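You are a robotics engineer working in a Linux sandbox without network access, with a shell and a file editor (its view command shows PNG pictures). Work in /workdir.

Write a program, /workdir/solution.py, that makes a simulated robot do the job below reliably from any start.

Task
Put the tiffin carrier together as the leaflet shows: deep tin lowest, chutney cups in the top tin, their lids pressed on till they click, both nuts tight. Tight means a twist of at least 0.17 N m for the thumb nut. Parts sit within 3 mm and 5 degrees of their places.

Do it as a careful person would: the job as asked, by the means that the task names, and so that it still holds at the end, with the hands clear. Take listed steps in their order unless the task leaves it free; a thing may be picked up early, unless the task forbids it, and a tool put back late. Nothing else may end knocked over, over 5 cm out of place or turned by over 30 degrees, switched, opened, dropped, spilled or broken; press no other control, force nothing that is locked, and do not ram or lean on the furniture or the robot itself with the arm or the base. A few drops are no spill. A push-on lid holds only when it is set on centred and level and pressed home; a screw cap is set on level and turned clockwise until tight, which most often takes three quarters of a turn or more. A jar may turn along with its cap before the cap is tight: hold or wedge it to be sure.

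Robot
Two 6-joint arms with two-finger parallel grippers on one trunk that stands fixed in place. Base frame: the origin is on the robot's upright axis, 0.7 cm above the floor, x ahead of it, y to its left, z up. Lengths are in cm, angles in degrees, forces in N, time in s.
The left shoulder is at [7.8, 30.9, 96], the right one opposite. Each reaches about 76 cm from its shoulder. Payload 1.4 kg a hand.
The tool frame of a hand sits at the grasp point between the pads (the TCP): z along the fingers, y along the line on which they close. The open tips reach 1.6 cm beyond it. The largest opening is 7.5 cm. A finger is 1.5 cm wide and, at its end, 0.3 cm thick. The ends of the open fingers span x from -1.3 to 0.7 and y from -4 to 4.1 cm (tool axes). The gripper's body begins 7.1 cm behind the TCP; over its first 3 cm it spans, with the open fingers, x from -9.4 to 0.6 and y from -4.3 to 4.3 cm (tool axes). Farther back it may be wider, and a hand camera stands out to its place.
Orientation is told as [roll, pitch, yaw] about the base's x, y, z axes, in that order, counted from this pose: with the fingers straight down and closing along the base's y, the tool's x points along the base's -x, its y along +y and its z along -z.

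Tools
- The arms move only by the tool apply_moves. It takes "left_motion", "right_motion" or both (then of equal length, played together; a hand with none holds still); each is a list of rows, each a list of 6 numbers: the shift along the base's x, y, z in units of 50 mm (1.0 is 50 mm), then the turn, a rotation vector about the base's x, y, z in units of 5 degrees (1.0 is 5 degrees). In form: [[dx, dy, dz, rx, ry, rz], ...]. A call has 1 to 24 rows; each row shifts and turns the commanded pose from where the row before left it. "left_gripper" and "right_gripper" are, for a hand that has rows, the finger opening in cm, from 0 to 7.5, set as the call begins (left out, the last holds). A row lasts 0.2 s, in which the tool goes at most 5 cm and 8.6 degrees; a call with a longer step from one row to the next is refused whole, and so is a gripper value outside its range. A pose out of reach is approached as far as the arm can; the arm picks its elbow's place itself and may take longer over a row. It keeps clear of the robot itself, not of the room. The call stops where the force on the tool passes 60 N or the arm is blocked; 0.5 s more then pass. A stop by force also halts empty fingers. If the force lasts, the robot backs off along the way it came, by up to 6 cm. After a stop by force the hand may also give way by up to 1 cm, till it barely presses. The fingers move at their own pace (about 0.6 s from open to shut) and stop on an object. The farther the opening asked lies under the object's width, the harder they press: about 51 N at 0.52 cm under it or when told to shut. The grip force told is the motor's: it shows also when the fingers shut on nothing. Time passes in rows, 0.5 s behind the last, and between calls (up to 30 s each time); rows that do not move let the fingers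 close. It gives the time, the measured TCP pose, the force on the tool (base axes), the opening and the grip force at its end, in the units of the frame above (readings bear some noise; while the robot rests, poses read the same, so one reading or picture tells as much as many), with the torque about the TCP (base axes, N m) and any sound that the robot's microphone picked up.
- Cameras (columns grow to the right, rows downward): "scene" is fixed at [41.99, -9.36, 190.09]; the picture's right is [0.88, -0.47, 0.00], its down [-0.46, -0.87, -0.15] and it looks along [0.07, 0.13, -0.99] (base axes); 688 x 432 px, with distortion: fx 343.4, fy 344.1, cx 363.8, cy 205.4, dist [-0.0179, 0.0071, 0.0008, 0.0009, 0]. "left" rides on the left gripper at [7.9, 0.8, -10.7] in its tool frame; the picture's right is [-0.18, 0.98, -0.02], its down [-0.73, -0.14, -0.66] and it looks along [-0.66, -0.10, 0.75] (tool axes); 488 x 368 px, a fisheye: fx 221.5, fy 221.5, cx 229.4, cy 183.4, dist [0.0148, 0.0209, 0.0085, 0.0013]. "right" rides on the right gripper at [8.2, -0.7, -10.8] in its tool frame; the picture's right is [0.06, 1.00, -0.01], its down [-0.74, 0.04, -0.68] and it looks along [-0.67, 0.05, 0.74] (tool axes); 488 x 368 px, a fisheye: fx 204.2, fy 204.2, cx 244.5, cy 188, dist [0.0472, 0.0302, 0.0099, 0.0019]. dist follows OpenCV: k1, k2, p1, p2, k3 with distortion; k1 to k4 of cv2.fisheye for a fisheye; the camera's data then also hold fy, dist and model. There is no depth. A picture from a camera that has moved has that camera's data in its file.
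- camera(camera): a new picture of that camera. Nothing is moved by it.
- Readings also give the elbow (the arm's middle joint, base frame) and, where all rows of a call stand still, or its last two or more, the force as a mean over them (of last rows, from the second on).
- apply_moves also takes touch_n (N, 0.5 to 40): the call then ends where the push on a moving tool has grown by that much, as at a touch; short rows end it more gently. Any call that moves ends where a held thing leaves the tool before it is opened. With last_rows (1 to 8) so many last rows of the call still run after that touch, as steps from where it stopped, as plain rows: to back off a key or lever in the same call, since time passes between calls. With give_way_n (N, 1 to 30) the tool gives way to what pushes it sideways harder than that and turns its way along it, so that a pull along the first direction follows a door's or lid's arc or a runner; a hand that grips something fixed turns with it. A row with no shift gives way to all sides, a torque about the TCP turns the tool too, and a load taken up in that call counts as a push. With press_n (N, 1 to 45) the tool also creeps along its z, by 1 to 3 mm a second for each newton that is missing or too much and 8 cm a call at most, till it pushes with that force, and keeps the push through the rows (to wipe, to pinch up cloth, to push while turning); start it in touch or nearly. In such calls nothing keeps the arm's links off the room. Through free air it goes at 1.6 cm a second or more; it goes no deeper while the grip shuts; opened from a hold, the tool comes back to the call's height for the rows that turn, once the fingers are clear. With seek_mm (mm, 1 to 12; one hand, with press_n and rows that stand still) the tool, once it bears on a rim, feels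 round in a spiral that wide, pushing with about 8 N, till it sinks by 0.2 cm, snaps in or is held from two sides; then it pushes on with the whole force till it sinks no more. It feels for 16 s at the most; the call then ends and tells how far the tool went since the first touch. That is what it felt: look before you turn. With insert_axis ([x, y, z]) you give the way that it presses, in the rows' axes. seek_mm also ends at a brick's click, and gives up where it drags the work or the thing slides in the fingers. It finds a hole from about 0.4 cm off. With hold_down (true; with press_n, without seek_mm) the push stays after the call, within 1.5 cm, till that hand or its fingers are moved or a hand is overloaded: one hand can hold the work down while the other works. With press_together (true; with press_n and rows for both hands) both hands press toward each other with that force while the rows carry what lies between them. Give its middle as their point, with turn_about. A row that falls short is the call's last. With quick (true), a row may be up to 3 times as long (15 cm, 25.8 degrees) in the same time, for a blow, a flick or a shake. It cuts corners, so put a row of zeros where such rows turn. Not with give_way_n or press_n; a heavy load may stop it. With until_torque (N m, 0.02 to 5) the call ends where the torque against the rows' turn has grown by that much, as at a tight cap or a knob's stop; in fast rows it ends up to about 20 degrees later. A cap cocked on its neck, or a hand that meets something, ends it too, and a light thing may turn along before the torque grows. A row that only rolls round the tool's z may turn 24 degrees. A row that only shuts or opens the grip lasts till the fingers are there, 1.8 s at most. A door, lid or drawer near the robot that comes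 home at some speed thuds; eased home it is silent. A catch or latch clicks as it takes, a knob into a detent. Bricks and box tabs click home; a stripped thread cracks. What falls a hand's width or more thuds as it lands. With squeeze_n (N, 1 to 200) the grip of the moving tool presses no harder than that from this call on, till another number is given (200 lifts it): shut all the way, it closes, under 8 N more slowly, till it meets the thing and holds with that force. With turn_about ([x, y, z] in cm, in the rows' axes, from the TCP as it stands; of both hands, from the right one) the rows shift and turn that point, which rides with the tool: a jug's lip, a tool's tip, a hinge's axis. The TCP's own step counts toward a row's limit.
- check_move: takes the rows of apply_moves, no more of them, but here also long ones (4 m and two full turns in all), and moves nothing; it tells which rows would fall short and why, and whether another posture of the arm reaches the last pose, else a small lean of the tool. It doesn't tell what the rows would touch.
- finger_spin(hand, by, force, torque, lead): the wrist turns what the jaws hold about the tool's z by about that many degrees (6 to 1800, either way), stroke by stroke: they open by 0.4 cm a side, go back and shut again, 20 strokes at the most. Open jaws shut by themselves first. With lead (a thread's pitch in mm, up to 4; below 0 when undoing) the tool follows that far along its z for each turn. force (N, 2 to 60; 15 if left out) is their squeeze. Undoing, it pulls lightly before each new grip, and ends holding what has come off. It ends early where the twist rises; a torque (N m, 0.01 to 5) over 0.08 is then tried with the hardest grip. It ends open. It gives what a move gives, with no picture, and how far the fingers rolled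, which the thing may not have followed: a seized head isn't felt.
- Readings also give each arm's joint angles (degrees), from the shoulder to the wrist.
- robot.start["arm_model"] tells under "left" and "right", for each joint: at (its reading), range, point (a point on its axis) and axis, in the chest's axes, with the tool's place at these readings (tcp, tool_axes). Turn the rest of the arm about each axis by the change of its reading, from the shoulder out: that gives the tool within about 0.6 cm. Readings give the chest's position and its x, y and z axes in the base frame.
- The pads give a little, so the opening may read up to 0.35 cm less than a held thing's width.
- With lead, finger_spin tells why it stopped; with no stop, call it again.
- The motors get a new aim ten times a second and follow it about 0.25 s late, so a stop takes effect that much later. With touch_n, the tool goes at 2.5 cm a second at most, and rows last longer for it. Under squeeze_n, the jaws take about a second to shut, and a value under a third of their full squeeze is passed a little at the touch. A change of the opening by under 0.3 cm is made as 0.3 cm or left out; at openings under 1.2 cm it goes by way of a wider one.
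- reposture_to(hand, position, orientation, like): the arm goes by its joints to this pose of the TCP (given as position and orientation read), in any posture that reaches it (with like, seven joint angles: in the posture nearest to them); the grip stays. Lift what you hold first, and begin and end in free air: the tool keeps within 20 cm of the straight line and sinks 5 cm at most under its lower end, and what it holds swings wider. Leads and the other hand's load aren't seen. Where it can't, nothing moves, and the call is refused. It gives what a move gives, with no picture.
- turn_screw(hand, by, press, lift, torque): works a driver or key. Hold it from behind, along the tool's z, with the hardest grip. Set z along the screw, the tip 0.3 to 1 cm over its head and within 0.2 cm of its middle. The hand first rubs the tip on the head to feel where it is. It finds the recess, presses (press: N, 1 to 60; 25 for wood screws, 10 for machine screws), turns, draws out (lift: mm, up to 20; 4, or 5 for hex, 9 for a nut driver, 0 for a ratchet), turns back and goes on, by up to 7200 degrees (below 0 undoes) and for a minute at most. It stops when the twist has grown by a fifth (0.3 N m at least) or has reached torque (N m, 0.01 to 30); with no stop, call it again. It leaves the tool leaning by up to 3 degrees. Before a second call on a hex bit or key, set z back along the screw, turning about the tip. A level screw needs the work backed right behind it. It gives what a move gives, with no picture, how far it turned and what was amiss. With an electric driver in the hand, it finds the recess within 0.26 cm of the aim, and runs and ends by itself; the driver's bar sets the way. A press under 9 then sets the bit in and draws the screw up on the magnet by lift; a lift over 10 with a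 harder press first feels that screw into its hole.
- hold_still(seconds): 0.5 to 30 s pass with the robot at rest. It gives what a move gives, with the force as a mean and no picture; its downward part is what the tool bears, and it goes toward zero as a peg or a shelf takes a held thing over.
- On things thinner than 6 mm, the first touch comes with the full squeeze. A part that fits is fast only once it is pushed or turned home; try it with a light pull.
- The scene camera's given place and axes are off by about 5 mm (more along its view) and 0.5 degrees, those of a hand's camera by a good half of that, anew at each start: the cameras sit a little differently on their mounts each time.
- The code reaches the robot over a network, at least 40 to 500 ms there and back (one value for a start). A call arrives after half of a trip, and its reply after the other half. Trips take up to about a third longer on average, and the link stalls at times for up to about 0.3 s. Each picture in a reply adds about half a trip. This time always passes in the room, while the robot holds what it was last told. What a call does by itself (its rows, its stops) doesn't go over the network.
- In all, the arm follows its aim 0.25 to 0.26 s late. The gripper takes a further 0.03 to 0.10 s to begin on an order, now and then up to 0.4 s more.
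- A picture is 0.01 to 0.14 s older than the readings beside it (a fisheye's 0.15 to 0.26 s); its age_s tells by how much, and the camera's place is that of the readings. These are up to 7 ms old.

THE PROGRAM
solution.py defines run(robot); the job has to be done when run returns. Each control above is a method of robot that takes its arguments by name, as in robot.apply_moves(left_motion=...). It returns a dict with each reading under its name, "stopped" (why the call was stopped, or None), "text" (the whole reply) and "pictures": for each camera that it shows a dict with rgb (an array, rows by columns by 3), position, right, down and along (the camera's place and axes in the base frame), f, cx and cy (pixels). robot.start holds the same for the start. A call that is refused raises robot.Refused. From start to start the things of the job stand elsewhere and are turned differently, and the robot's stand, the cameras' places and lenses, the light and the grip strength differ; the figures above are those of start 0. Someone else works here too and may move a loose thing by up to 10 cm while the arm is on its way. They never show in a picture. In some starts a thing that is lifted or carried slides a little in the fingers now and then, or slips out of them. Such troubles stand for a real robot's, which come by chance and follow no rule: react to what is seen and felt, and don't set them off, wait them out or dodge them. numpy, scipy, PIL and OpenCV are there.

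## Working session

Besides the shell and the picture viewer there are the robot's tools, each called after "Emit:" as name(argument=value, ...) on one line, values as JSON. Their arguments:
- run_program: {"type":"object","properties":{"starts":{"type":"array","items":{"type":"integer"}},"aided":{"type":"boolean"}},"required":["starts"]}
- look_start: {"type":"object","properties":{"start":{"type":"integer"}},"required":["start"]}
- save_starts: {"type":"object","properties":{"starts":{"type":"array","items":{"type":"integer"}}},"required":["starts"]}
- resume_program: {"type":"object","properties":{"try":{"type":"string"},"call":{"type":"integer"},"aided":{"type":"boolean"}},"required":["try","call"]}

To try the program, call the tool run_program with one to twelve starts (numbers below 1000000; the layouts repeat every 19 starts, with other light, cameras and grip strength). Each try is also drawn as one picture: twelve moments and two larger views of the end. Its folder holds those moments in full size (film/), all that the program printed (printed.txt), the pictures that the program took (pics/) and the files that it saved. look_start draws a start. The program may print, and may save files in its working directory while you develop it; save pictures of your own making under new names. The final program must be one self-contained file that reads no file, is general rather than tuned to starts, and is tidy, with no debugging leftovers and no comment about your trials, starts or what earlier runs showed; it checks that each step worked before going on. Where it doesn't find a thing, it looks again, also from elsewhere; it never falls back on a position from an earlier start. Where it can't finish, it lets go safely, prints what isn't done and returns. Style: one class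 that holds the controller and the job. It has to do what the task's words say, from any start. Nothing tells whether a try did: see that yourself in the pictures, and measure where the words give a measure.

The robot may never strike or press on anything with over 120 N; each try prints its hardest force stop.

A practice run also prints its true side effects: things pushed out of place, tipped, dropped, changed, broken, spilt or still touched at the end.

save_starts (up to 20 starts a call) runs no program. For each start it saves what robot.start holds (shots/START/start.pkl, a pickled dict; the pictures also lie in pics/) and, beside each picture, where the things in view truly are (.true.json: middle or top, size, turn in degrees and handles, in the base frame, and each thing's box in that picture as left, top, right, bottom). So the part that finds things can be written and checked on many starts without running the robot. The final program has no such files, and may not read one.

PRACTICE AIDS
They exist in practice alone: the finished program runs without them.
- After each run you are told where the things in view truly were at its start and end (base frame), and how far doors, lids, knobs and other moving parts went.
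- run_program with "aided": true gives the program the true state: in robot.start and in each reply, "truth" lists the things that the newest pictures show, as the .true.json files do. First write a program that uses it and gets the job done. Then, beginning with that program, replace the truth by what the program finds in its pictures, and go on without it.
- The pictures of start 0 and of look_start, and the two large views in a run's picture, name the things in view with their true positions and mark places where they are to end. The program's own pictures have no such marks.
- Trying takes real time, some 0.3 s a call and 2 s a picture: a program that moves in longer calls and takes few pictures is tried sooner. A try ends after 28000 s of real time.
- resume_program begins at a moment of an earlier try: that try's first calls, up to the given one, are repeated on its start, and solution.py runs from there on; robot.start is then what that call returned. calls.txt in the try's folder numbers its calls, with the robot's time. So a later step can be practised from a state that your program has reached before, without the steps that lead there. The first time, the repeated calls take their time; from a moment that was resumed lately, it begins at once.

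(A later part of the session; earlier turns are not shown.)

View /workdir/v/a.png

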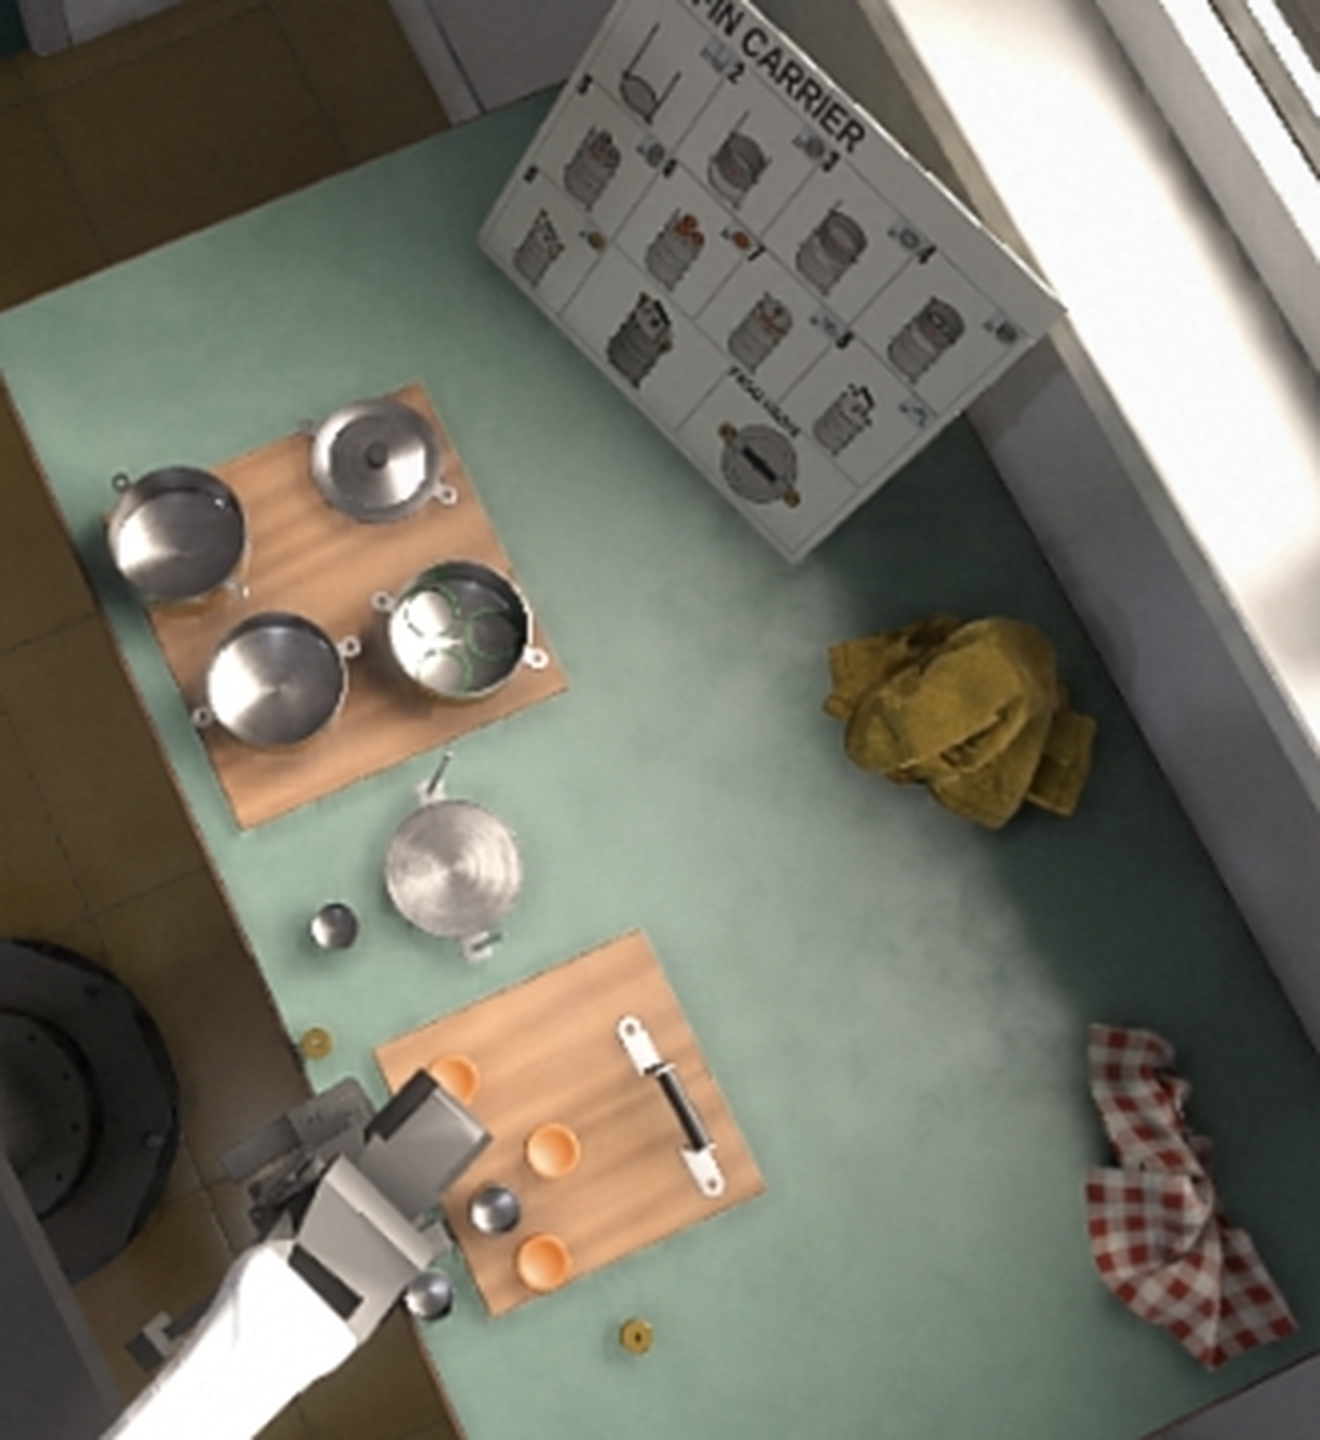

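View /workdir/v/b.png

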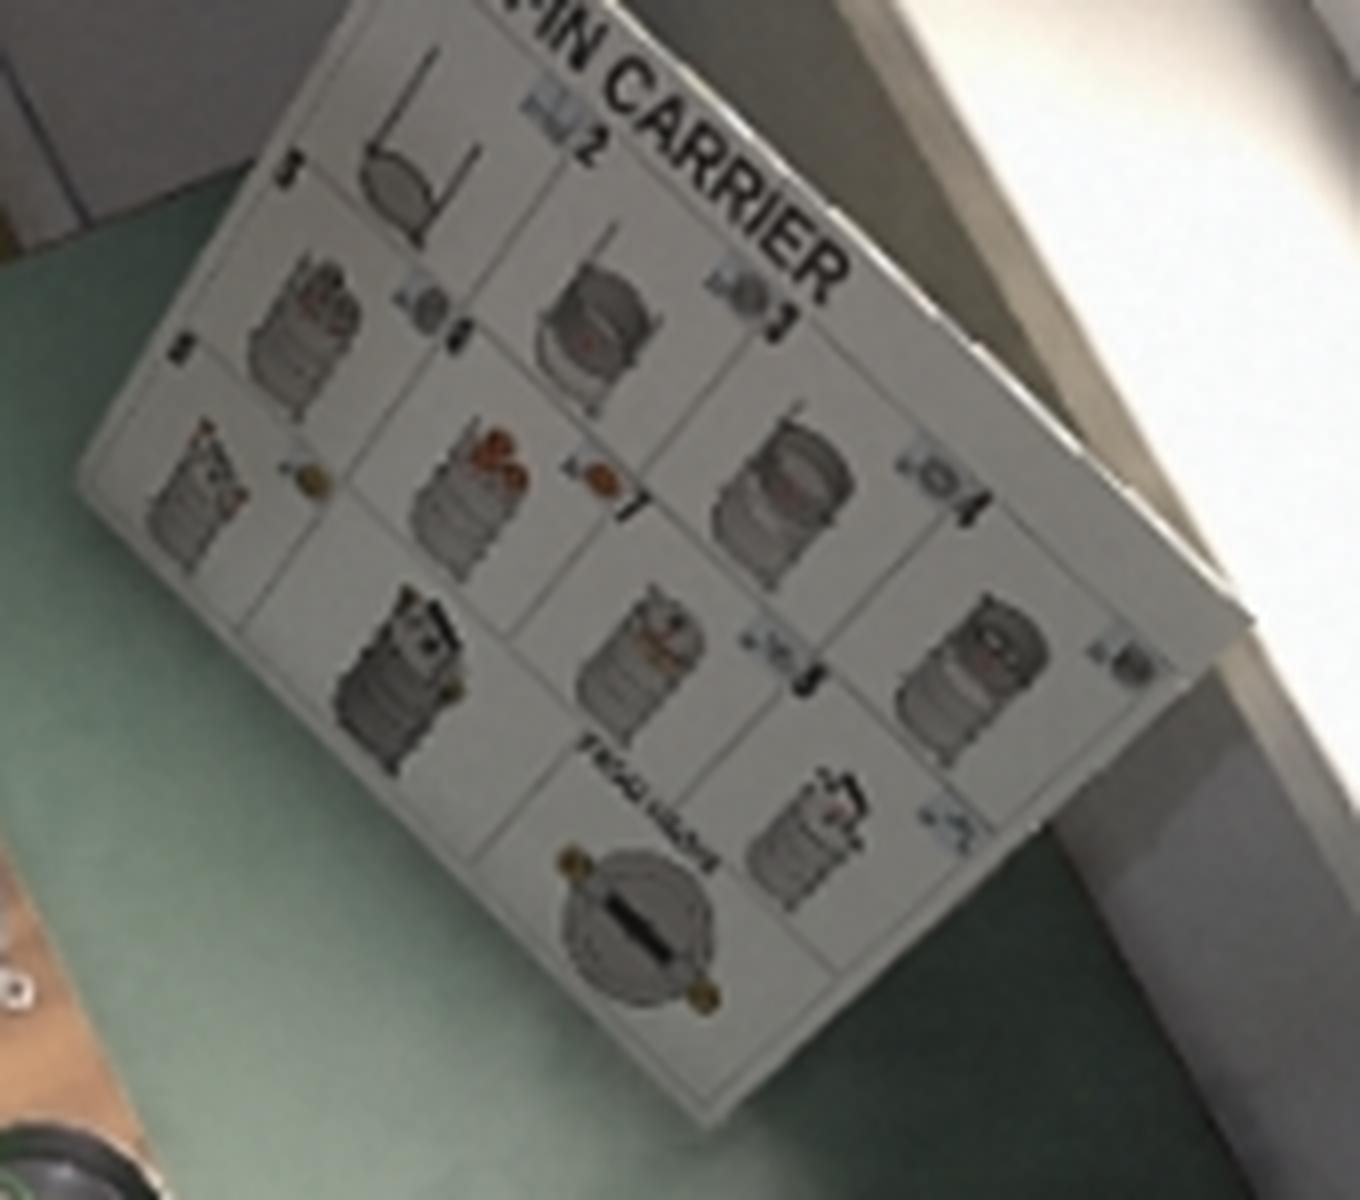

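```bash
cd /workdir; python3 -c "
from PIL import Image
for k,(a,b) in enumerate([(1,7),(7,13),(13,19)]):
    W=Image.new('RGB',(688*2,432*3))
    for i,s in enumerate(range(a,b)):
        W.paste(Image.open(f'shots/{s}/pics/000_scene.png'),(688*(i%2),432*(i//2)))
    W.save(f'v/m{k}.png')
import pickle
for s in range(19):
    st=pickle.load(open(f'shots/{s}/start.pkl','rb'))
    print(s,st['left_position'],st['right_position'],st['chest position'])
    for c,p in st['pictures'].items(): print('   ',c,p['position'],p['along'],p['f'],p['cx'],p['cy'],p['rgb'].shape)
"
```

```text
0 [28.59, 43.24, 95.52] [34.12, -19.82, 95.59] [-0.0, -0.0, 96.01]
    scene [ 41.99  -9.36 190.09] [ 0.0715  0.1342 -0.9884] 343.4 363.8 205.4 (432, 688, 3)
    right [ 26.03 -20.5  106.45] [ 0.6728  0.0507 -0.7381] 204.2 244.5 188.0 (368, 488, 3)
    left [ 20.82  43.82 106.16] [ 0.6554 -0.0912 -0.7498] 221.5 229.4 183.4 (368, 488, 3)
1 [27.27, 2.0, 96.01] [28.87, -26.84, 95.88] [-0.01, 0.0, 95.98]
    scene [ 42.3   30.31 187.47] [ 0.2357 -0.3219 -0.917 ] 488.6 323.4 223.8 (432, 688, 3)
    right [ 20.77 -27.17 106.86] [ 0.5993  0.1254 -0.7906] 234.6 248.2 184.4 (368, 488, 3)
    left [ 18.88   2.37 106.58] [ 0.5631 -0.0312 -0.8258] 219.7 244.3 190.7 (368, 488, 3)
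2 [30.47, 38.95, 95.81] [32.83, -29.53, 96.07] [-0.01, -0.02, 95.99]
    scene [ 32.27  11.91 195.2 ] [ 0.1743 -0.0488 -0.9835] 579.0 339.5 220.9 (432, 688, 3)
    right [ 24.41 -30.54 107.28] [ 0.5615  0.0384 -0.8266] 234.8 248.4 182.6 (368, 488, 3)
    left [ 22.01  39.11 106.64] [ 0.6456 -0.0209 -0.7633] 236.1 240.6 178.9 (368, 488, 3)
3 [25.51, 9.52, 101.54] [30.13, -55.02, 95.89] [-0.01, -0.01, 96.02]
    scene [ 33.33   1.79 197.85] [ 0.1402 -0.0113 -0.9901] 494.0 338.8 203.0 (432, 688, 3)
    right [ 22.03 -55.62 107.05] [ 0.5563 -0.0059 -0.831 ] 235.0 254.9 181.5 (368, 488, 3)
    left [ 17.32  10.16 112.53] [ 0.5551 -0.0782 -0.8281] 227.2 253.5 177.9 (368, 488, 3)
4 [27.48, 44.58, 101.27] [34.9, -18.34, 96.24] [-0.01, 0.01, 95.99]
    scene [ 21.77 -14.02 220.99] [ 0.1816  0.153  -0.9714] 475.8 352.7 203.6 (432, 688, 3)
    right [ 27.28 -19.35 107.14] [ 0.6472  0.0099 -0.7622] 237.2 230.2 175.0 (368, 488, 3)
    left [ 19.58  44.59 112.07] [ 0.6155 -0.0321 -0.7874] 222.6 240.3 176.7 (368, 488, 3)
5 [36.94, 46.15, 95.29] [27.38, -57.71, 95.35] [0.01, -0.01, 96.0]
    scene [ 30.56   7.69 198.85] [ 0.1124 -0.0091 -0.9936] 410.2 343.4 217.1 (432, 688, 3)
    right [ 18.55 -58.71 106.46] [ 0.6611  0.0277 -0.7498] 236.8 242.7 189.6 (368, 488, 3)
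    left [ 28.72  46.65 106.04] [ 0.6125 -0.0976 -0.7844] 236.5 257.9 185.5 (368, 488, 3)
6 [25.26, 47.07, 101.17] [33.8, -51.09, 95.29] [-0.01, 0.01, 95.97]
    scene [ 33.72  12.07 196.1 ] [ 0.138  -0.0511 -0.9891] 494.7 335.9 229.0 (432, 688, 3)
    right [ 25.65 -51.94 106.34] [ 0.5718  0.1093 -0.8131] 209.9 242.1 184.0 (368, 488, 3)
    left [ 16.88  47.34 112.27] [ 0.6475 -0.0429 -0.7608] 211.5 251.7 183.7 (368, 488, 3)
7 [27.22, 2.77, 96.21] [31.58, -27.88, 96.09] [0.02, -0.0, 96.0]
    scene [ 43.27  25.91 188.47] [ 0.1346 -0.2339 -0.9629] 585.9 323.8 210.2 (432, 688, 3)
    right [ 22.84 -28.11 107.17] [ 0.5686  0.0149 -0.8225] 195.1 243.5 181.6 (368, 488, 3)
    left [ 18.48   3.48 107.13] [ 0.5805 -0.1084 -0.807 ] 200.0 242.4 175.2 (368, 488, 3)
8 [27.7, 44.12, 98.8] [35.39, -17.41, 95.32] [-0.0, 0.0, 96.0]
    scene [ 16.55  -4.91 222.53] [ 0.2681  0.1333 -0.9541] 557.5 343.1 203.0 (432, 688, 3)
    right [ 27.44 -17.79 106.44] [ 0.5857  0.0242 -0.8102] 234.5 254.6 178.9 (368, 488, 3)
    left [ 19.47  45.09 109.8 ] [ 0.5778 -0.0859 -0.8116] 231.5 253.3 181.9 (368, 488, 3)
9 [27.14, 44.79, 100.59] [31.3, -54.39, 95.57] [0.02, -0.0, 96.01]
    scene [ 26.74  -5.4  195.18] [ 0.2362  0.046  -0.9706] 418.0 341.1 224.6 (432, 688, 3)
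    right [ 23.09 -55.19 106.26] [ 0.5782  0.0087 -0.8159] 202.3 238.2 190.1 (368, 488, 3)
    left [ 18.96  45.87 111.46] [ 0.6139 -0.0511 -0.7877] 220.2 257.8 183.7 (368, 488, 3)
10 [29.19, 41.61, 96.08] [31.19, -24.08, 96.14] [0.01, -0.01, 96.0]
    scene [ 29.16  34.39 188.17] [ 0.2102 -0.2423 -0.9472] 531.4 338.7 229.0 (432, 688, 3)
    right [ 23.12 -24.29 106.96] [ 0.6683  0.0441 -0.7426] 228.3 233.6 182.7 (368, 488, 3)
    left [ 20.9   42.71 106.86] [ 0.6085  0.022  -0.7933] 219.3 231.1 191.3 (368, 488, 3)
11 [27.31, 44.55, 95.66] [24.67, -47.79, 102.18] [-0.01, -0.01, 96.0]
    scene [ 43.7    8.03 195.42] [ 0.0792 -0.0648 -0.9948] 462.1 354.9 226.4 (432, 688, 3)
    right [ 17.21 -48.87 112.74] [ 0.548   0.0312 -0.8359] 205.6 258.6 180.8 (368, 488, 3)
    left [ 18.92  44.74 106.66] [ 0.6477 -0.1157 -0.7531] 210.5 230.7 191.2 (368, 488, 3)
12 [27.19, 45.09, 97.97] [25.21, -47.72, 98.33] [-0.01, 0.01, 96.0]
    scene [ 11.03  -5.54 189.88] [ 0.3564  0.0628 -0.9322] 443.7 323.4 220.7 (432, 688, 3)
    right [ 17.28 -47.84 109.03] [ 0.6589  0.0143 -0.7521] 228.0 241.7 188.5 (368, 488, 3)
    left [ 19.16  45.78 108.71] [ 0.6355 -0.0597 -0.7698] 213.6 239.8 180.5 (368, 488, 3)
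13 [30.85, 12.73, 100.28] [30.7, -12.95, 100.11] [-0.01, -0.02, 96.0]
    scene [ 28.42 -26.43 183.69] [ 0.235   0.2845 -0.9294] 373.2 353.3 227.4 (432, 688, 3)
    right [ 22.08 -14.11 111.19] [ 0.563   0.086  -0.8219] 231.2 249.3 193.0 (368, 488, 3)
    left [ 22.31  13.96 111.05] [ 0.5579  0.0018 -0.8299] 230.9 233.2 188.7 (368, 488, 3)
14 [28.0, 43.34, 98.09] [33.17, -21.41, 95.68] [0.01, 0.02, 96.0]
    scene [ 38.45  34.07 184.86] [ 0.1122 -0.2725 -0.9556] 534.8 345.0 212.8 (432, 688, 3)
    right [ 24.47 -22.2  106.7 ] [ 0.5471  0.0863 -0.8326] 208.4 234.8 175.6 (368, 488, 3)
    left [ 20.05  43.45 108.64] [ 0.54   -0.065  -0.8392] 213.9 255.9 176.5 (368, 488, 3)
15 [30.7, 37.73, 95.98] [28.06, -27.44, 96.26] [-0.01, -0.02, 96.01]
    scene [ 19.46  37.68 220.92] [ 0.221  -0.262  -0.9394] 567.6 344.8 215.3 (432, 688, 3)
    right [ 19.85 -27.91 107.33] [ 0.5965  0.0391 -0.8016] 220.1 239.8 185.9 (368, 488, 3)
    left [ 22.66  38.27 107.09] [ 0.6158 -0.0248 -0.7875] 237.4 232.6 188.5 (368, 488, 3)
16 [35.09, 18.01, 95.35] [27.83, -44.0, 98.22] [0.02, 0.01, 96.0]
    scene [ 43.59 -27.6  190.83] [ 0.0681  0.3967 -0.9154] 403.6 323.4 222.4 (432, 688, 3)
    right [ 19.69 -43.95 109.07] [ 0.5472  0.0503 -0.8355] 208.6 249.8 173.2 (368, 488, 3)
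    left [ 26.71  18.29 106.23] [ 0.5627 -0.0837 -0.8225] 228.3 239.2 188.7 (368, 488, 3)
17 [31.2, 12.14, 96.9] [29.77, -14.65, 100.77] [-0.01, -0.0, 96.02]
    scene [ 35.61  24.44 190.8 ] [ 0.1744 -0.1129 -0.9782] 537.5 346.4 216.1 (432, 688, 3)
    right [ 21.98 -14.93 111.5 ] [ 0.6464  0.1201 -0.7534] 238.5 246.1 184.5 (368, 488, 3)
    left [ 22.54  12.54 107.77] [ 0.5621 -0.0366 -0.8262] 216.5 229.4 187.9 (368, 488, 3)
18 [30.04, 14.46, 100.3] [32.0, -9.79, 95.7] [-0.0, -0.0, 96.0]
    scene [ 15.93 -45.71 172.28] [ 0.3173  0.4635 -0.8273] 418.0 350.7 229.0 (432, 688, 3)
    right [ 23.18 -10.32 106.71] [ 0.59    0.0013 -0.8074] 238.7 244.2 183.7 (368, 488, 3)
    left [ 22.08  15.46 111.1 ] [ 0.6567 -0.0337 -0.7534] 224.9 241.0 189.2 (368, 488, 3)
```

View /workdir/v/m0.png

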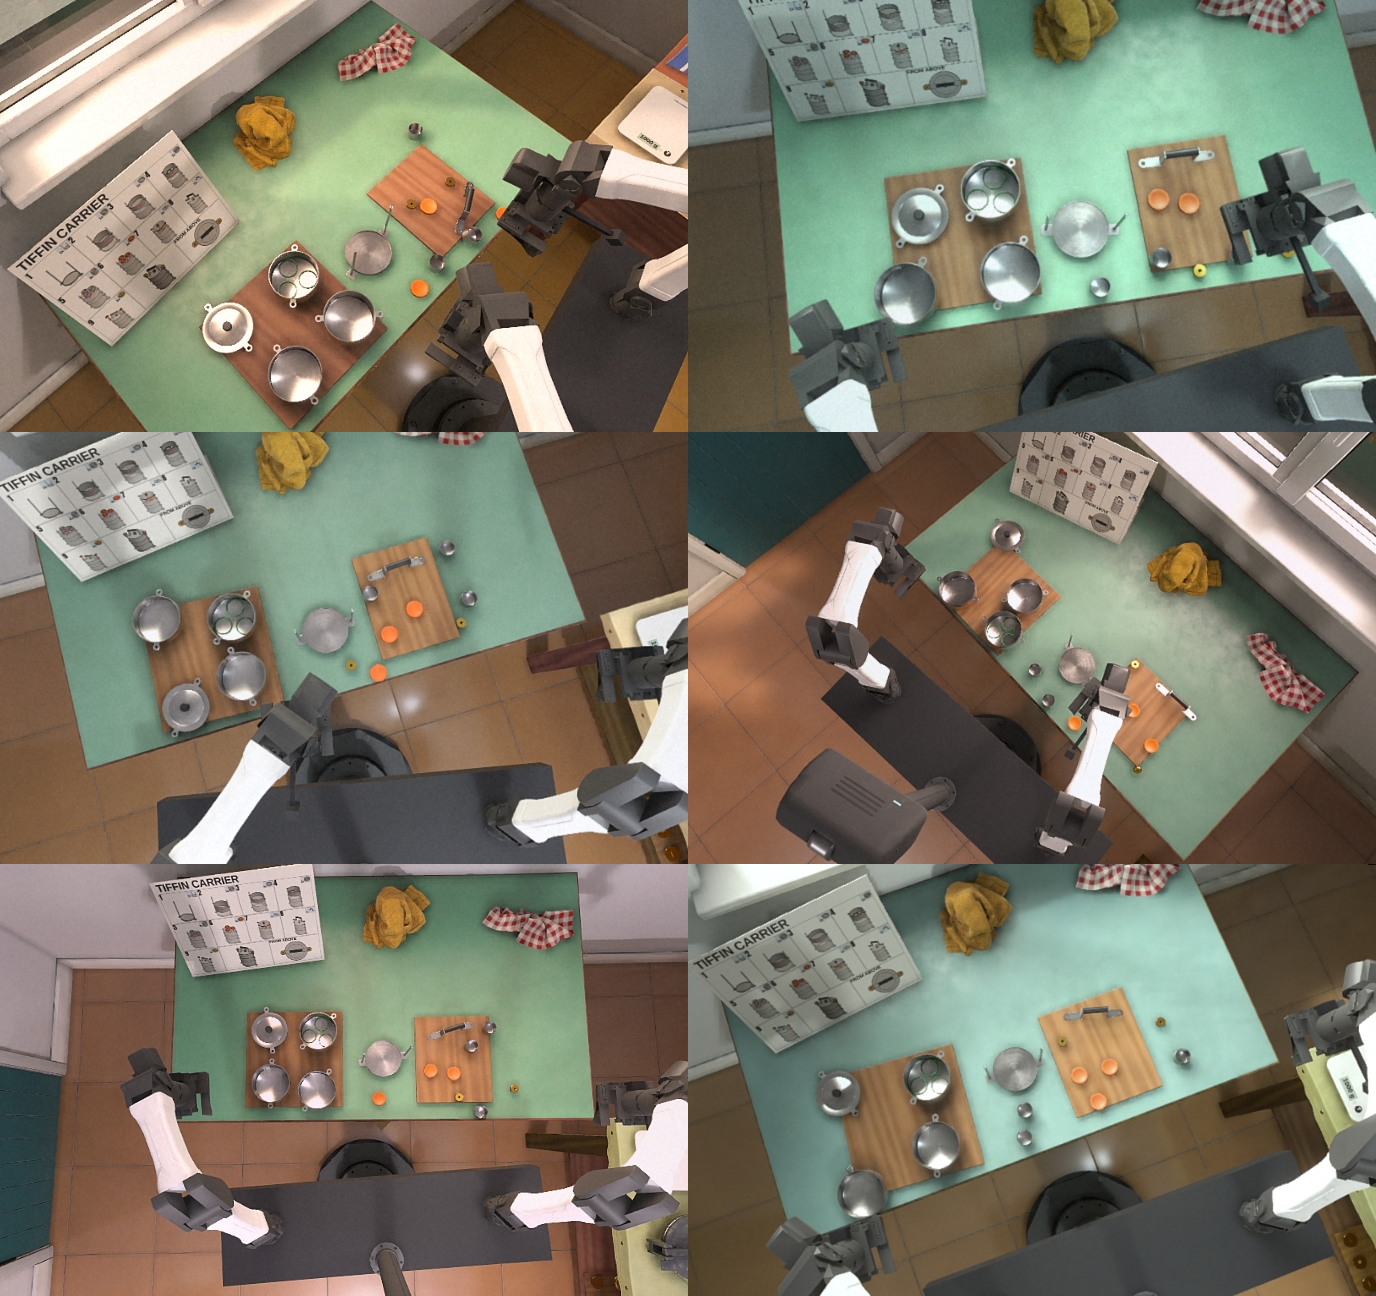

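Emit:
look_start(start=2)

```text
time_s: 0.0
left_position: [30.47, 38.95, 95.81]
left_orientation: [0.8, 0.0, 0.2]
left_ft_force: [-0.6, 0.1, 0.4]
left_moment: [-0.01, -0.04, 0.02]
left_width: 7.5
left_grip_force: 0.0
left_joint angles: [-16.8, 6.6, 0.0, 102.6, 70.6, 90.8, -16.6]
left_elbow: [10.81, 31.42, 122.21]
right_position: [32.83, -29.53, 96.07]
right_orientation: [0.3, 1.1, 0.1]
right_ft_force: [0.3, -0.3, 0.1]
right_moment: [0.02, -0.02, 0.0]
right_width: 7.5
right_grip_force: 0.2
right_joint angles: [0.8, 10.0, 0.0, 98.3, 72.8, 89.7, 0.6]
right_elbow: [12.61, -29.88, 121.98]
chest position: [-0.01, -0.02, 95.99]
chest axes: [[1.0, -0.0002, 0.0], [0.0002, 1.0, 0.0], [0.0, 0.0, 1.0]]
pictures: runs/002_start2/pics/000_scene.png, runs/002_start2/pics/000_right.png, runs/002_start2/pics/000_left.png
```

View /workdir/v/m1.png

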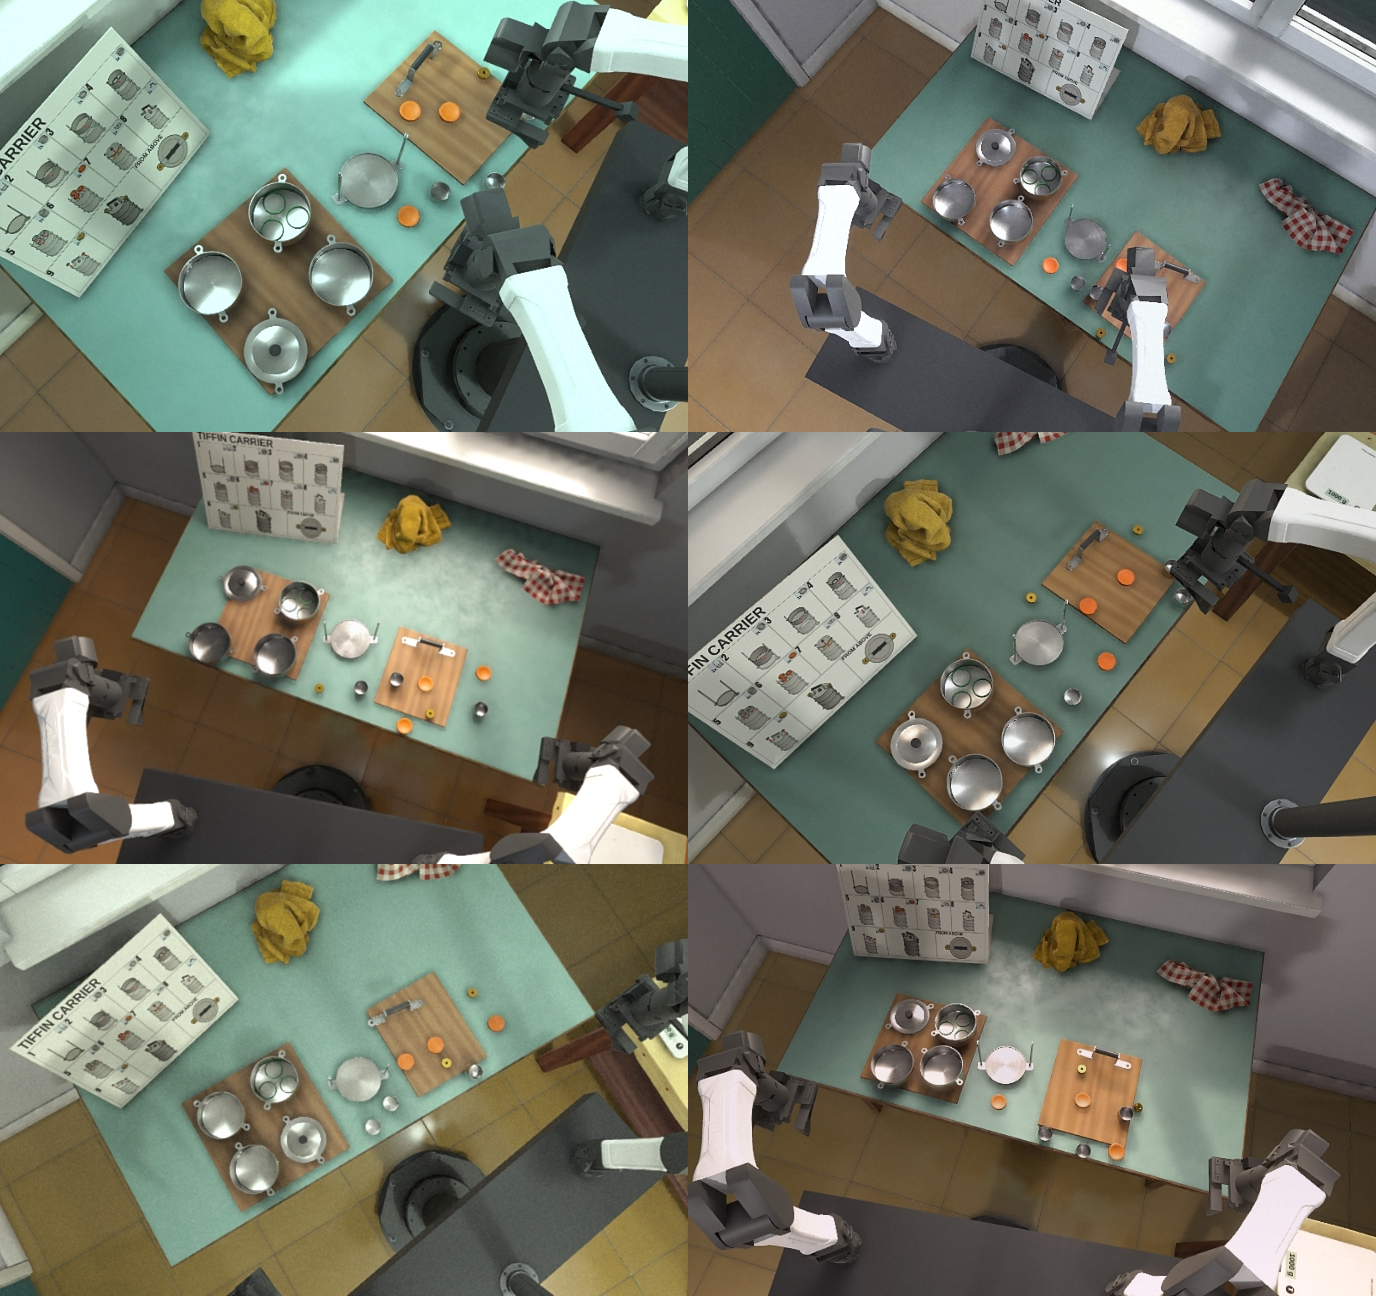

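```bash
mkdir -p /workdir/dev && cd /workdir/dev && cat > xbase.py <<'EOF'
import numpy as np, pickle, math, time
from scipy.spatial.transform import Rotation as Rot
R0 = np.diag([-1.0, 1.0, -1.0])
def rpy(o): return Rot.from_euler('xyz', o, degrees=True).as_matrix() @ R0
def to_rpy(R): return Rot.from_matrix(R @ R0).as_euler('xyz', degrees=True)
class X:
    def __init__(s, robot):
        s.r = robot; s.last = robot.start; s.log = [('start', {}, robot.start)]
        s.cmd = {h: s.pose(h) for h in ('left', 'right')}
    def pose(s, h): return np.array(s.last[h + '_position'], float), rpy(s.last[h + '_orientation'])
    def call(s, name, **kw):
        t=time.time()
        rep = getattr(s.r, name)(**kw)
        s.log.append((name, kw, rep))
        if 'left_position' in rep or 'right_position' in rep:
            s.last = {**s.last, **rep}
        return rep
    def move(s, h, p, o, step=4.0, turn=7.0, grip=None, pad=0, **kw):
        p0, Ra = s.cmd[h]
        R = rpy(o) if np.ndim(o) == 1 else o
        d = np.array(p, float) - p0
        rv = np.degrees(Rot.from_matrix(R @ Ra.T).as_rotvec())
        n = max(1, math.ceil(np.linalg.norm(d) / step), math.ceil(np.linalg.norm(rv) / turn))
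        rows = [list(np.r_[d / n / 5, rv / n / 5])] * n + [[0] * 6] * pad
        while rows:
            a = {h + '_motion': rows[:24], **kw}
            if grip is not None: a[h + '_gripper'] = grip
            rep = s.call('apply_moves', **a); rows = rows[24:]
            if rep['stopped']: print('stopped', rep['stopped']); break
        s.cmd[h] = (np.array(p, float), R)
        print(h, 'cmd', np.round(p, 2), np.round(to_rpy(R), 1), 'got', rep[h + '_position'], rep[h + '_orientation'], 'F', rep[h + '_ft_force'], 'w', rep[h+'_width'], 't', rep['time_s'], list(rep['pictures']))
        return rep
    def cam(s, c): return s.call('camera', camera=c)
    def save(s): pickle.dump(s.log, open('log.pkl', 'wb'))
    def truth(s, rep=None):
        return (rep or s.last)['truth']
EOF
cat > x1.py <<'EOF'
def run(robot):
    x = X(robot)
    print(robot.start['truth'] if 'truth' in robot.start else None)
    print([m for m in dir(robot) if not m.startswith('_')])
    T = {}
    tr = robot.start['truth']
    tr = tr['things'] if isinstance(tr, dict) else tr
    for t in tr: T.setdefault(t['name'], []).append(t)
    rep = x.move('right', [30, -45, 100], [0, 0, 0])
    print(rep['text']); print(rep.keys())
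    rep = x.cam('scene'); print(rep['text']); print(rep.keys())
    for name in ['deep tiffin tin', 'shallow tiffin tin', 'top tiffin tin', 'tiffin lid']:
        c = np.array(T[name][0]['centre']); top = T[name][0]['foot_top_z'][1]
        x.move('left', [c[0] + 3, c[1], 90], [0, 0, 0], grip=7.5)
        x.cam('left')
        x.move('left', [c[0] + 4, c[1], top + 3.5], [0, 0, 0])
        x.cam('left')
        x.move('left', [c[0] + 4, c[1], 90], [0, 0, 0])
    x.move('left', [35, 35, 100], [0, 0, 0])
    for name in ['tiffin handle', 'cup lid', 'chutney cup', 'thumb nut']:
        c = np.array(T[name][0]['centre']); top = T[name][0]['foot_top_z'][1]
        x.move('right', [c[0] + 3, c[1], 90], [0, 0, 0], grip=7.5)
        x.move('right', [c[0] + 1, c[1], max(top + 3.5, 81)], [0, 0, 0])
        x.cam('right')
        x.move('right', [c[0] + 1, c[1], 90], [0, 0, 0])
    c = np.array(T['tiffin frame'][0]['centre'])
    x.move('right', [c[0]-10, c[1]-20, 100], [0, 0, 0])
    x.move('right', [c[0]+2, c[1], 100], [0, 0, 0])
    x.cam('right')
    x.move('right', [c[0]+2, c[1], 94], [0, 0, 0])
    x.cam('right')
    x.move('right', [c[0]+2, c[1], 94], [0, 0, 0], grip=0)
    x.cam('right')
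    x.save()
EOF
cat xbase.py x1.py > ../solution.py
```

```text
(no output)
```

Emit:
run_program(starts=[2], aided=true)

```text
start 2: the program ran to its end; ended at 41 s after 46 calls; force stops 0; side effects: none; picture: runs/003_start2/film.png
truly, at the start (base frame, cm): tiffin frame middle [48.5, -3.9, 82.1], turned -106.0 degrees; deep tiffin tin middle [45.0, 34.0, 77.4], turned 138.0 degrees; shallow tiffin tin middle [43.4, 12.7, 76.5], turned -38.0 degrees; top tiffin tin middle [61.0, 12.0, 77.1], turned -52.0 degrees; tiffin lid middle [60.6, 28.0, 75.8], turned -50.0 degrees; tiffin handle middle [57.4, -28.3, 77.1], turned 81.0 degrees; chutney cup middle [34.1, -33.3, 76.1], turned 169.0 degrees; chutney cup middle [37.8, -17.8, 76.1], turned 15.0 degrees; chutney cup middle [35.6, -4.2, 75.4], turned -35.0 degrees; cup lid middle [49.9, -21.7, 75.0], turned -66.0 degrees; cup lid middle [47.3, -27.6, 75.0], turned 152.0 degrees; cup lid middle [42.9, -39.7, 74.7], turned 69.0 degrees; thumb nut middle [32.0, -44.0, 74.4], turned 172.0 degrees; thumb nut middle [33.3, -25.1, 74.5], turned -139.0 degrees; cup board middle [47.7, -27.9, 74.1], turned -97.0 degrees; tin board middle [54.4, 20.6, 74.1], turned -97.0 degrees
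truly, at the end (base frame, cm): tiffin frame middle [48.5, -3.9, 82.1], turned -106.0 degrees; deep tiffin tin middle [45.0, 34.0, 77.4], turned 138.0 degrees; shallow tiffin tin middle [43.4, 12.7, 76.5], turned -38.0 degrees; top tiffin tin middle [61.0, 12.0, 77.1], turned -52.0 degrees; tiffin lid middle [60.6, 28.0, 75.8], turned -50.0 degrees; tiffin handle middle [57.4, -28.3, 77.1], turned 81.0 degrees; chutney cup middle [34.1, -33.3, 76.1], turned 169.0 degrees; chutney cup middle [37.8, -17.8, 76.1], turned 15.0 degrees; chutney cup middle [35.6, -4.2, 75.4], turned -35.0 degrees; cup lid middle [49.9, -21.7, 75.0], turned -66.0 degrees; cup lid middle [47.3, -27.6, 75.0], turned 152.0 degrees; cup lid middle [42.9, -39.7, 74.7], turned 69.0 degrees; thumb nut middle [32.0, -44.0, 74.4], turned 172.0 degrees; thumb nut middle [33.3, -25.1, 74.5], turned -139.0 degrees; cup board middle [47.7, -27.9, 74.1], turned -97.0 degrees
w 7.5 t 11.7 []
left cmd [65. 12. 90.] [0. 0. 0.] got [49.01, 12.27, 89.16] [-0.5, -0.9, -0.2] F [2.3, -1.3, 0.6] w 7.5 t 12.8 []
left cmd [63.6 28.  90. ] [0. 0. 0.] got [47.75, 28.74, 88.86] [0.0, -0.1, 0.2] F [-0.7, -0.2, -0.7] w 7.5 t 14.3 []
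left cmd [64.6 28.  80.6] [0. 0. 0.] got [48.9, 28.64, 80.21] [0.0, -0.6, 0.1] F [5.6, 0.2, 1.6] w 7.5 t 15.7 []
left cmd [64.6 28.  90. ] [0. 0. 0.] got [48.72, 28.68, 88.61] [0.0, 0.3, 0.2] F [-5.6, 0.2, -1.1] w 7.5 t 17.0 []
left cmd [ 35  35 100] [0. 0. 0.] got [19.27, 35.87, 99.07] [0.4, -0.5, 0.2] F [2.7, -1.2, 0.6] w 7.5 t 19.5 []
right cmd [ 60.4 -28.3  90. ] [0. 0. 0.] got [48.5, -34.98, 93.89] [0.0, -0.1, 0.0] F [-9.1, 1.4, -2.8] w 7.5 t 21.5 []
right cmd [ 58.4 -28.3  83.1] [0. 0. 0.] got [46.57, -34.72, 86.54] [0.1, 0.3, -0.1] F [7.3, -0.1, 0.7] w 7.5 t 22.6 []
right cmd [ 58.4 -28.3  90. ] [0. 0. 0.] got [46.3, -34.71, 93.47] [0.1, 0.6, -0.1] F [-7.3, 0.4, -2.7] w 7.5 t 23.7 []
right cmd [ 52.9 -21.7  90. ] [0. 0. 0.] got [41.18, -28.12, 93.82] [0.1, 0.0, 0.0] F [4.0, -0.3, 1.9] w 7.5 t 24.9 []
right cmd [ 50.9 -21.7  81. ] [0. 0. 0.] got [39.07, -28.17, 85.05] [0.1, -0.5, 0.0] F [1.7, -0.3, 2.2] w 7.5 t 26.0 []
right cmd [ 50.9 -21.7  90. ] [0. 0. 0.] got [38.88, -28.19, 93.47] [0.1, 0.4, -0.1] F [-0.5, 0.0, -1.3] w 7.5 t 27.3 []
right cmd [ 37.1 -33.3  90. ] [0. 0. 0.] got [25.53, -39.59, 94.01] [-0.3, -0.5, -0.1] F [4.1, 0.8, 0.8] w 7.5 t 28.9 []
right cmd [ 35.1 -33.3  81.2] [0. 0. 0.] got [23.32, -39.72, 85.28] [-0.3, -0.3, -0.1] F [1.5, 1.1, 2.3] w 7.5 t 30.1 []
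right cmd [ 35.1 -33.3  90. ] [0. 0. 0.] got [23.21, -39.63, 93.52] [-0.1, 0.2, 0.0] F [0.2, -0.3, -0.9] w 7.5 t 31.4 []
right cmd [ 35. -44.  90.] [0. 0. 0.] got [22.92, -50.32, 93.84] [0.0, 0.3, -0.1] F [-1.1, 2.3, -1.9] w 7.5 t 32.5 []
right cmd [ 33. -44.  81.] [0. 0. 0.] got [21.22, -50.51, 85.04] [-0.5, -0.1, 0.1] F [0.1, -1.4, 1.7] w 7.5 t 33.7 []
right cmd [ 33. -44.  90.] [0. 0. 0.] got [21.12, -50.43, 93.55] [-0.1, 0.3, 0.0] F [-0.2, 1.2, -1.5] w 7.5 t 35.0 []
right cmd [ 38.5 -23.9 100. ] [0. 0. 0.] got [26.58, -31.0, 103.38] [0.1, -0.2, 0.2] F [1.3, -1.8, -0.1] w 7.5 t 36.8 []
right cmd [ 50.5  -3.9 100. ] [0. 0. 0.] got [31.85, -21.92, 103.24] [0.2, 0.2, 0.2] F [-3.3, -0.8, -2.1] w 7.5 t 38.0 []
right cmd [50.5 -3.9 94. ] [0. 0. 0.] got [32.08, -21.68, 97.2] [0.4, -0.4, 0.1] F [1.6, 0.1, 1.8] w 7.5 t 39.0 []
right cmd [50.5 -3.9 94. ] [0. 0. 0.] got [31.91, -21.81, 97.2] [0.1, -0.3, 0.1] F [-1.3, -1.8, -0.8] w 0.0 t 40.4 []
```

```bash
cd /workdir/runs/003_start2; ls . pics; cut -c1-400 printed.txt | head -70; head -30 calls.txt | cut -c1-300
```

```text
.:
calls.txt
film
film.png
log.pkl
pics
printed.txt
solution.py

pics:
000_left.json
000_left.png
000_right.json
000_right.png
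000_scene.json
000_scene.png
002_scene.json
002_scene.png
004_left.json
004_left.png
006_left.json
006_left.png
010_left.json
010_left.png
012_left.json
012_left.png
015_left.json
015_left.png
017_left.json
017_left.png
021_left.json
021_left.png
023_left.json
023_left.png
029_right.json
029_right.png
034_right.json
034_right.png
039_right.json
039_right.png
043_right.json
043_right.png
048_right.json
048_right.png
050_right.json
050_right.png
052_right.json
052_right.png
[{'name': 'tiffin frame', 'centre': [48.5, -3.9, 82.1], 'size': [16.7, 12.2, 16.7], 'yaw': -106.0, 'tilt': 0, 'foot_top_z': [73.7, 90.5]}, {'name': 'deep tiffin tin', 'centre': [45.0, 34.0, 77.4], 'size': [16.2, 12.2, 5.8], 'yaw': 138.0, 'tilt': 0, 'foot_top_z': [74.5, 80.3]}, {'name': 'shallow tiffin tin', 'centre': [43.4, 12.7, 76.5], 'size': [16.2, 12.2, 4.0], 'yaw': -38.0, 'tilt': 0, 'foot_top
['Refused', 'start']
right cmd [ 30 -45 100] [0. 0. 0.] got [29.78, -45.0, 99.99] [-0.2, 0.1, -0.2] F [-2.7, 2.4, -1.0] w 7.5 t 1.6 []
time_s: 1.6
left_position: [30.46, 38.95, 95.81]
left_orientation: [0.8, 0.0, 0.2]
left_ft_force: [0.5, 0.0, 0.0]
left_moment: [-0.03, -0.01, -0.03]
left_width: 7.5
left_grip_force: 0.0
left_joint angles: [-16.8, 6.6, 0.0, 102.6, 70.6, 90.8, -16.6]
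left_elbow: [10.81, 31.42, 122.21]
right_position: [29.78, -45.0, 99.99]
right_orientation: [-0.2, 0.1, -0.2]
right_ft_force: [-2.7, 2.4, -1.0]
right_moment: [-0.01, -0.01, -0.03]
right_width: 7.5
right_grip_force: 0.0
right_joint angles: [-28.0, 10.4, 0.0, 88.6, 80.9, 90.2, -27.7]
right_elbow: [11.99, -33.2, 122.0]
right joints allow a turn about the tool's z of: [150.0, -90.0]
chest position: [-0.01, -0.02, 95.99]
chest axes: [[1.0, 0.0, 0.0], [0.0, 1.0, 0.0], [0.0, 0.0, 1.0]]
dict_keys(['stopped', 'text', 'time_s', 'left_position', 'left_orientation', 'left_ft_force', 'left_moment', 'left_width', 'left_grip_force', 'left_joint angles', 'left_elbow', 'right_position', 'right_orientation', 'right_ft_force', 'right_moment', 'right_width', 'right_grip_force', 'right_joint angles', 'right_elbow', "right joints allow a turn about the tool's z of", 'chest position', 'chest ax
taken
dict_keys(['stopped', 'text', 'taken', 'truth', 'pictures'])
left cmd [48. 34. 90.] [0. 0. 0.] got [47.87, 34.18, 90.18] [0.2, -0.2, 0.1] F [-8.1, 1.3, -2.3] w 7.5 t 3.2 []
left cmd [49.  34.  83.8] [0. 0. 0.] got [48.96, 34.25, 84.07] [0.2, -0.4, 0.1] F [3.7, 1.7, 0.1] w 7.5 t 4.3 []
left cmd [49. 34. 90.] [0. 0. 0.] got [48.75, 34.04, 89.24] [0.1, 0.9, 0.0] F [0.1, 0.1, -2.3] w 7.5 t 5.4 []
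left cmd [46.4 12.7 90. ] [0. 0. 0.] got [46.21, 12.88, 90.15] [-0.2, 0.1, -0.2] F [-8.4, 3.5, -2.1] w 7.5 t 7.2 []
left cmd [47.4 12.7 82. ] [0. 0. 0.] got [47.55, 12.54, 82.34] [-0.3, -0.1, 0.0] F [-5.9, 2.4, -0.2] w 7.5 t 8.5 []
left cmd [47.4 12.7 90. ] [0. 0. 0.] got [47.11, 12.32, 89.81] [0.0, 0.4, -0.4] F [-8.5, 2.2, -1.1] w 7.5 t 9.8 []
left cmd [64. 12. 90.] [0. 0. 0.] got [48.42, 12.5, 90.34] [-0.5, -0.9, 0.4] F [-1.1, -0.3, -0.6] w 7.5 t 10.6 []
left cmd [65.  12.  83.2] [0. 0. 0.] got [49.42, 12.56, 83.63] [-0.5, -0.8, 0.3] F [8.9, -2.0, 0.8] w 7.5 t 11.7 []
left cmd [65. 12. 90.] [0. 0. 0.] got [49.01, 12.27, 89.16] [-0.5, -0.9, -0.2] F [2.3, -1.3, 0.6] w 7.5 t 12.8 []
left cmd [63.6 28.  90. ] [0. 0. 0.] got [47.75, 28.74, 88.86] [0.0, -0.1, 0.2] F [-0.7, -0.2, -0.7] w 7.5 t 14.3 []
left cmd [64.6 28.  80.6] [0. 0. 0.] got [48.9, 28.64, 80.21] [0.0, -0.6, 0.1] F [5.6, 0.2, 1.6] w 7.5 t 15.7 []
left cmd [64.6 28.  90. ] [0. 0. 0.] got [48.72, 28.68, 88.61] [0.0, 0.3, 0.2] F [-5.6, 0.2, -1.1] w 7.5 t 17.0 []
left cmd [ 35  35 100] [0. 0. 0.] got [19.27, 35.87, 99.07] [0.4, -0.5, 0.2] F [2.7, -1.2, 0.6] w 7.5 t 19.5 []
right cmd [ 60.4 -28.3  90. ] [0. 0. 0.] got [48.5, -34.98, 93.89] [0.0, -0.1, 0.0] F [-9.1, 1.4, -2.8] w 7.5 t 21.5 []
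right cmd [ 58.4 -28.3  83.1] [0. 0. 0.] got [46.57, -34.72, 86.54] [0.1, 0.3, -0.1] F [7.3, -0.1, 0.7] w 7.5 t 22.6 []
right cmd [ 58.4 -28.3  90. ] [0. 0. 0.] got [46.3, -34.71, 93.47] [0.1, 0.6, -0.1] F [-7.3, 0.4, -2.7] w 7.5 t 23.7 []
right cmd [ 52.9 -21.7  90. ] [0. 0. 0.] got [41.18, -28.12, 93.82] [0.1, 0.0, 0.0] F [4.0, -0.3, 1.9] w 7.5 t 24.9 []
right cmd [ 50.9 -21.7  81. ] [0. 0. 0.] got [39.07, -28.17, 85.05] [0.1, -0.5, 0.0] F [1.7, -0.3, 2.2] w 7.5 t 26.0 []
right cmd [ 50.9 -21.7  90. ] [0. 0. 0.] got [38.88, -28.19, 93.47] [0.1, 0.4, -0.1] F [-0.5, 0.0, -1.3] w 7.5 t 27.3 []
right cmd [ 37.1 -33.3  90. ] [0. 0. 0.] got [25.53, -39.59, 94.01] [-0.3, -0.5, -0.1] F [4.1, 0.8, 0.8] w 7.5 t 28.9 []
right cmd [ 35.1 -33.3  81.2] [0. 0. 0.] got [23.32, -39.72, 85.28] [-0.3, -0.3, -0.1] F [1.5, 1.1, 2.3] w 7.5 t 30.1 []
right cmd [ 35.1 -33.3  90. ] [0. 0. 0.] got [23.21, -39.63, 93.52] [-0.1, 0.2, 0.0] F [0.2, -0.3, -0.9] w 7.5 t 31.4 []
right cmd [ 35. -44.  90.] [0. 0. 0.] got [22.92, -50.32, 93.84] [0.0, 0.3, -0.1] F [-1.1, 2.3, -1.9] w 7.5 t 32.5 []
right cmd [ 33. -44.  81.] [0. 0. 0.] got [21.22, -50.51, 85.04] [-0.5, -0.1, 0.1] F [0.1, -1.4, 1.7] w 7.5 t 33.7 []
right cmd [ 33. -44.  90.] [0. 0. 0.] got [21.12, -50.43, 93.55] [-0.1, 0.3, 0.0] F [-0.2, 1.2, -1.5] w 7.5 t 35.0 []
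right cmd [ 38.5 -23.9 100. ] [0. 0. 0.] got [26.58, -31.0, 103.38] [0.1, -0.2, 0.2] F [1.3, -1.8, -0.1] w 7.5 t 36.8 []
right cmd [ 50.5  -3.9 100. ] [0. 0. 0.] got [31.85, -21.92, 103.24] [0.2, 0.2, 0.2] F [-3.3, -0.8, -2.1] w 7.5 t 38.0 []
right cmd [50.5 -3.9 94. ] [0. 0. 0.] got [32.08, -21.68, 97.2] [0.4, -0.4, 0.1] F [1.6, 0.1, 1.8] w 7.5 t 39.0 []
right cmd [50.5 -3.9 94. ] [0. 0. 0.] got [31.91, -21.81, 97.2] [0.1, -0.3, 0.1] F [-1.3, -1.8, -0.8] w 0.0 t 40.4 []
1 1.6 s apply_moves
2 1.6 s camera
3 3.2 s apply_moves
4 3.3 s camera
5 4.3 s apply_moves
6 4.4 s camera
7 5.4 s apply_moves
8 7.2 s apply_moves
9 7.3 s camera
10 8.5 s apply_moves
11 8.6 s camera
12 9.8 s apply_moves
13 10.6 s apply_moves
14 10.7 s camera
15 11.7 s apply_moves
16 11.8 s camera
17 12.8 s apply_moves
18 14.3 s apply_moves
19 14.4 s camera
20 15.7 s apply_moves
21 15.8 s camera
22 17.0 s apply_moves
23 19.5 s apply_moves
24 21.5 s apply_moves
25 22.6 s apply_moves
26 22.6 s camera
27 23.7 s apply_moves
28 24.9 s apply_moves
29 26.0 s apply_moves
30 26.1 s camera
```

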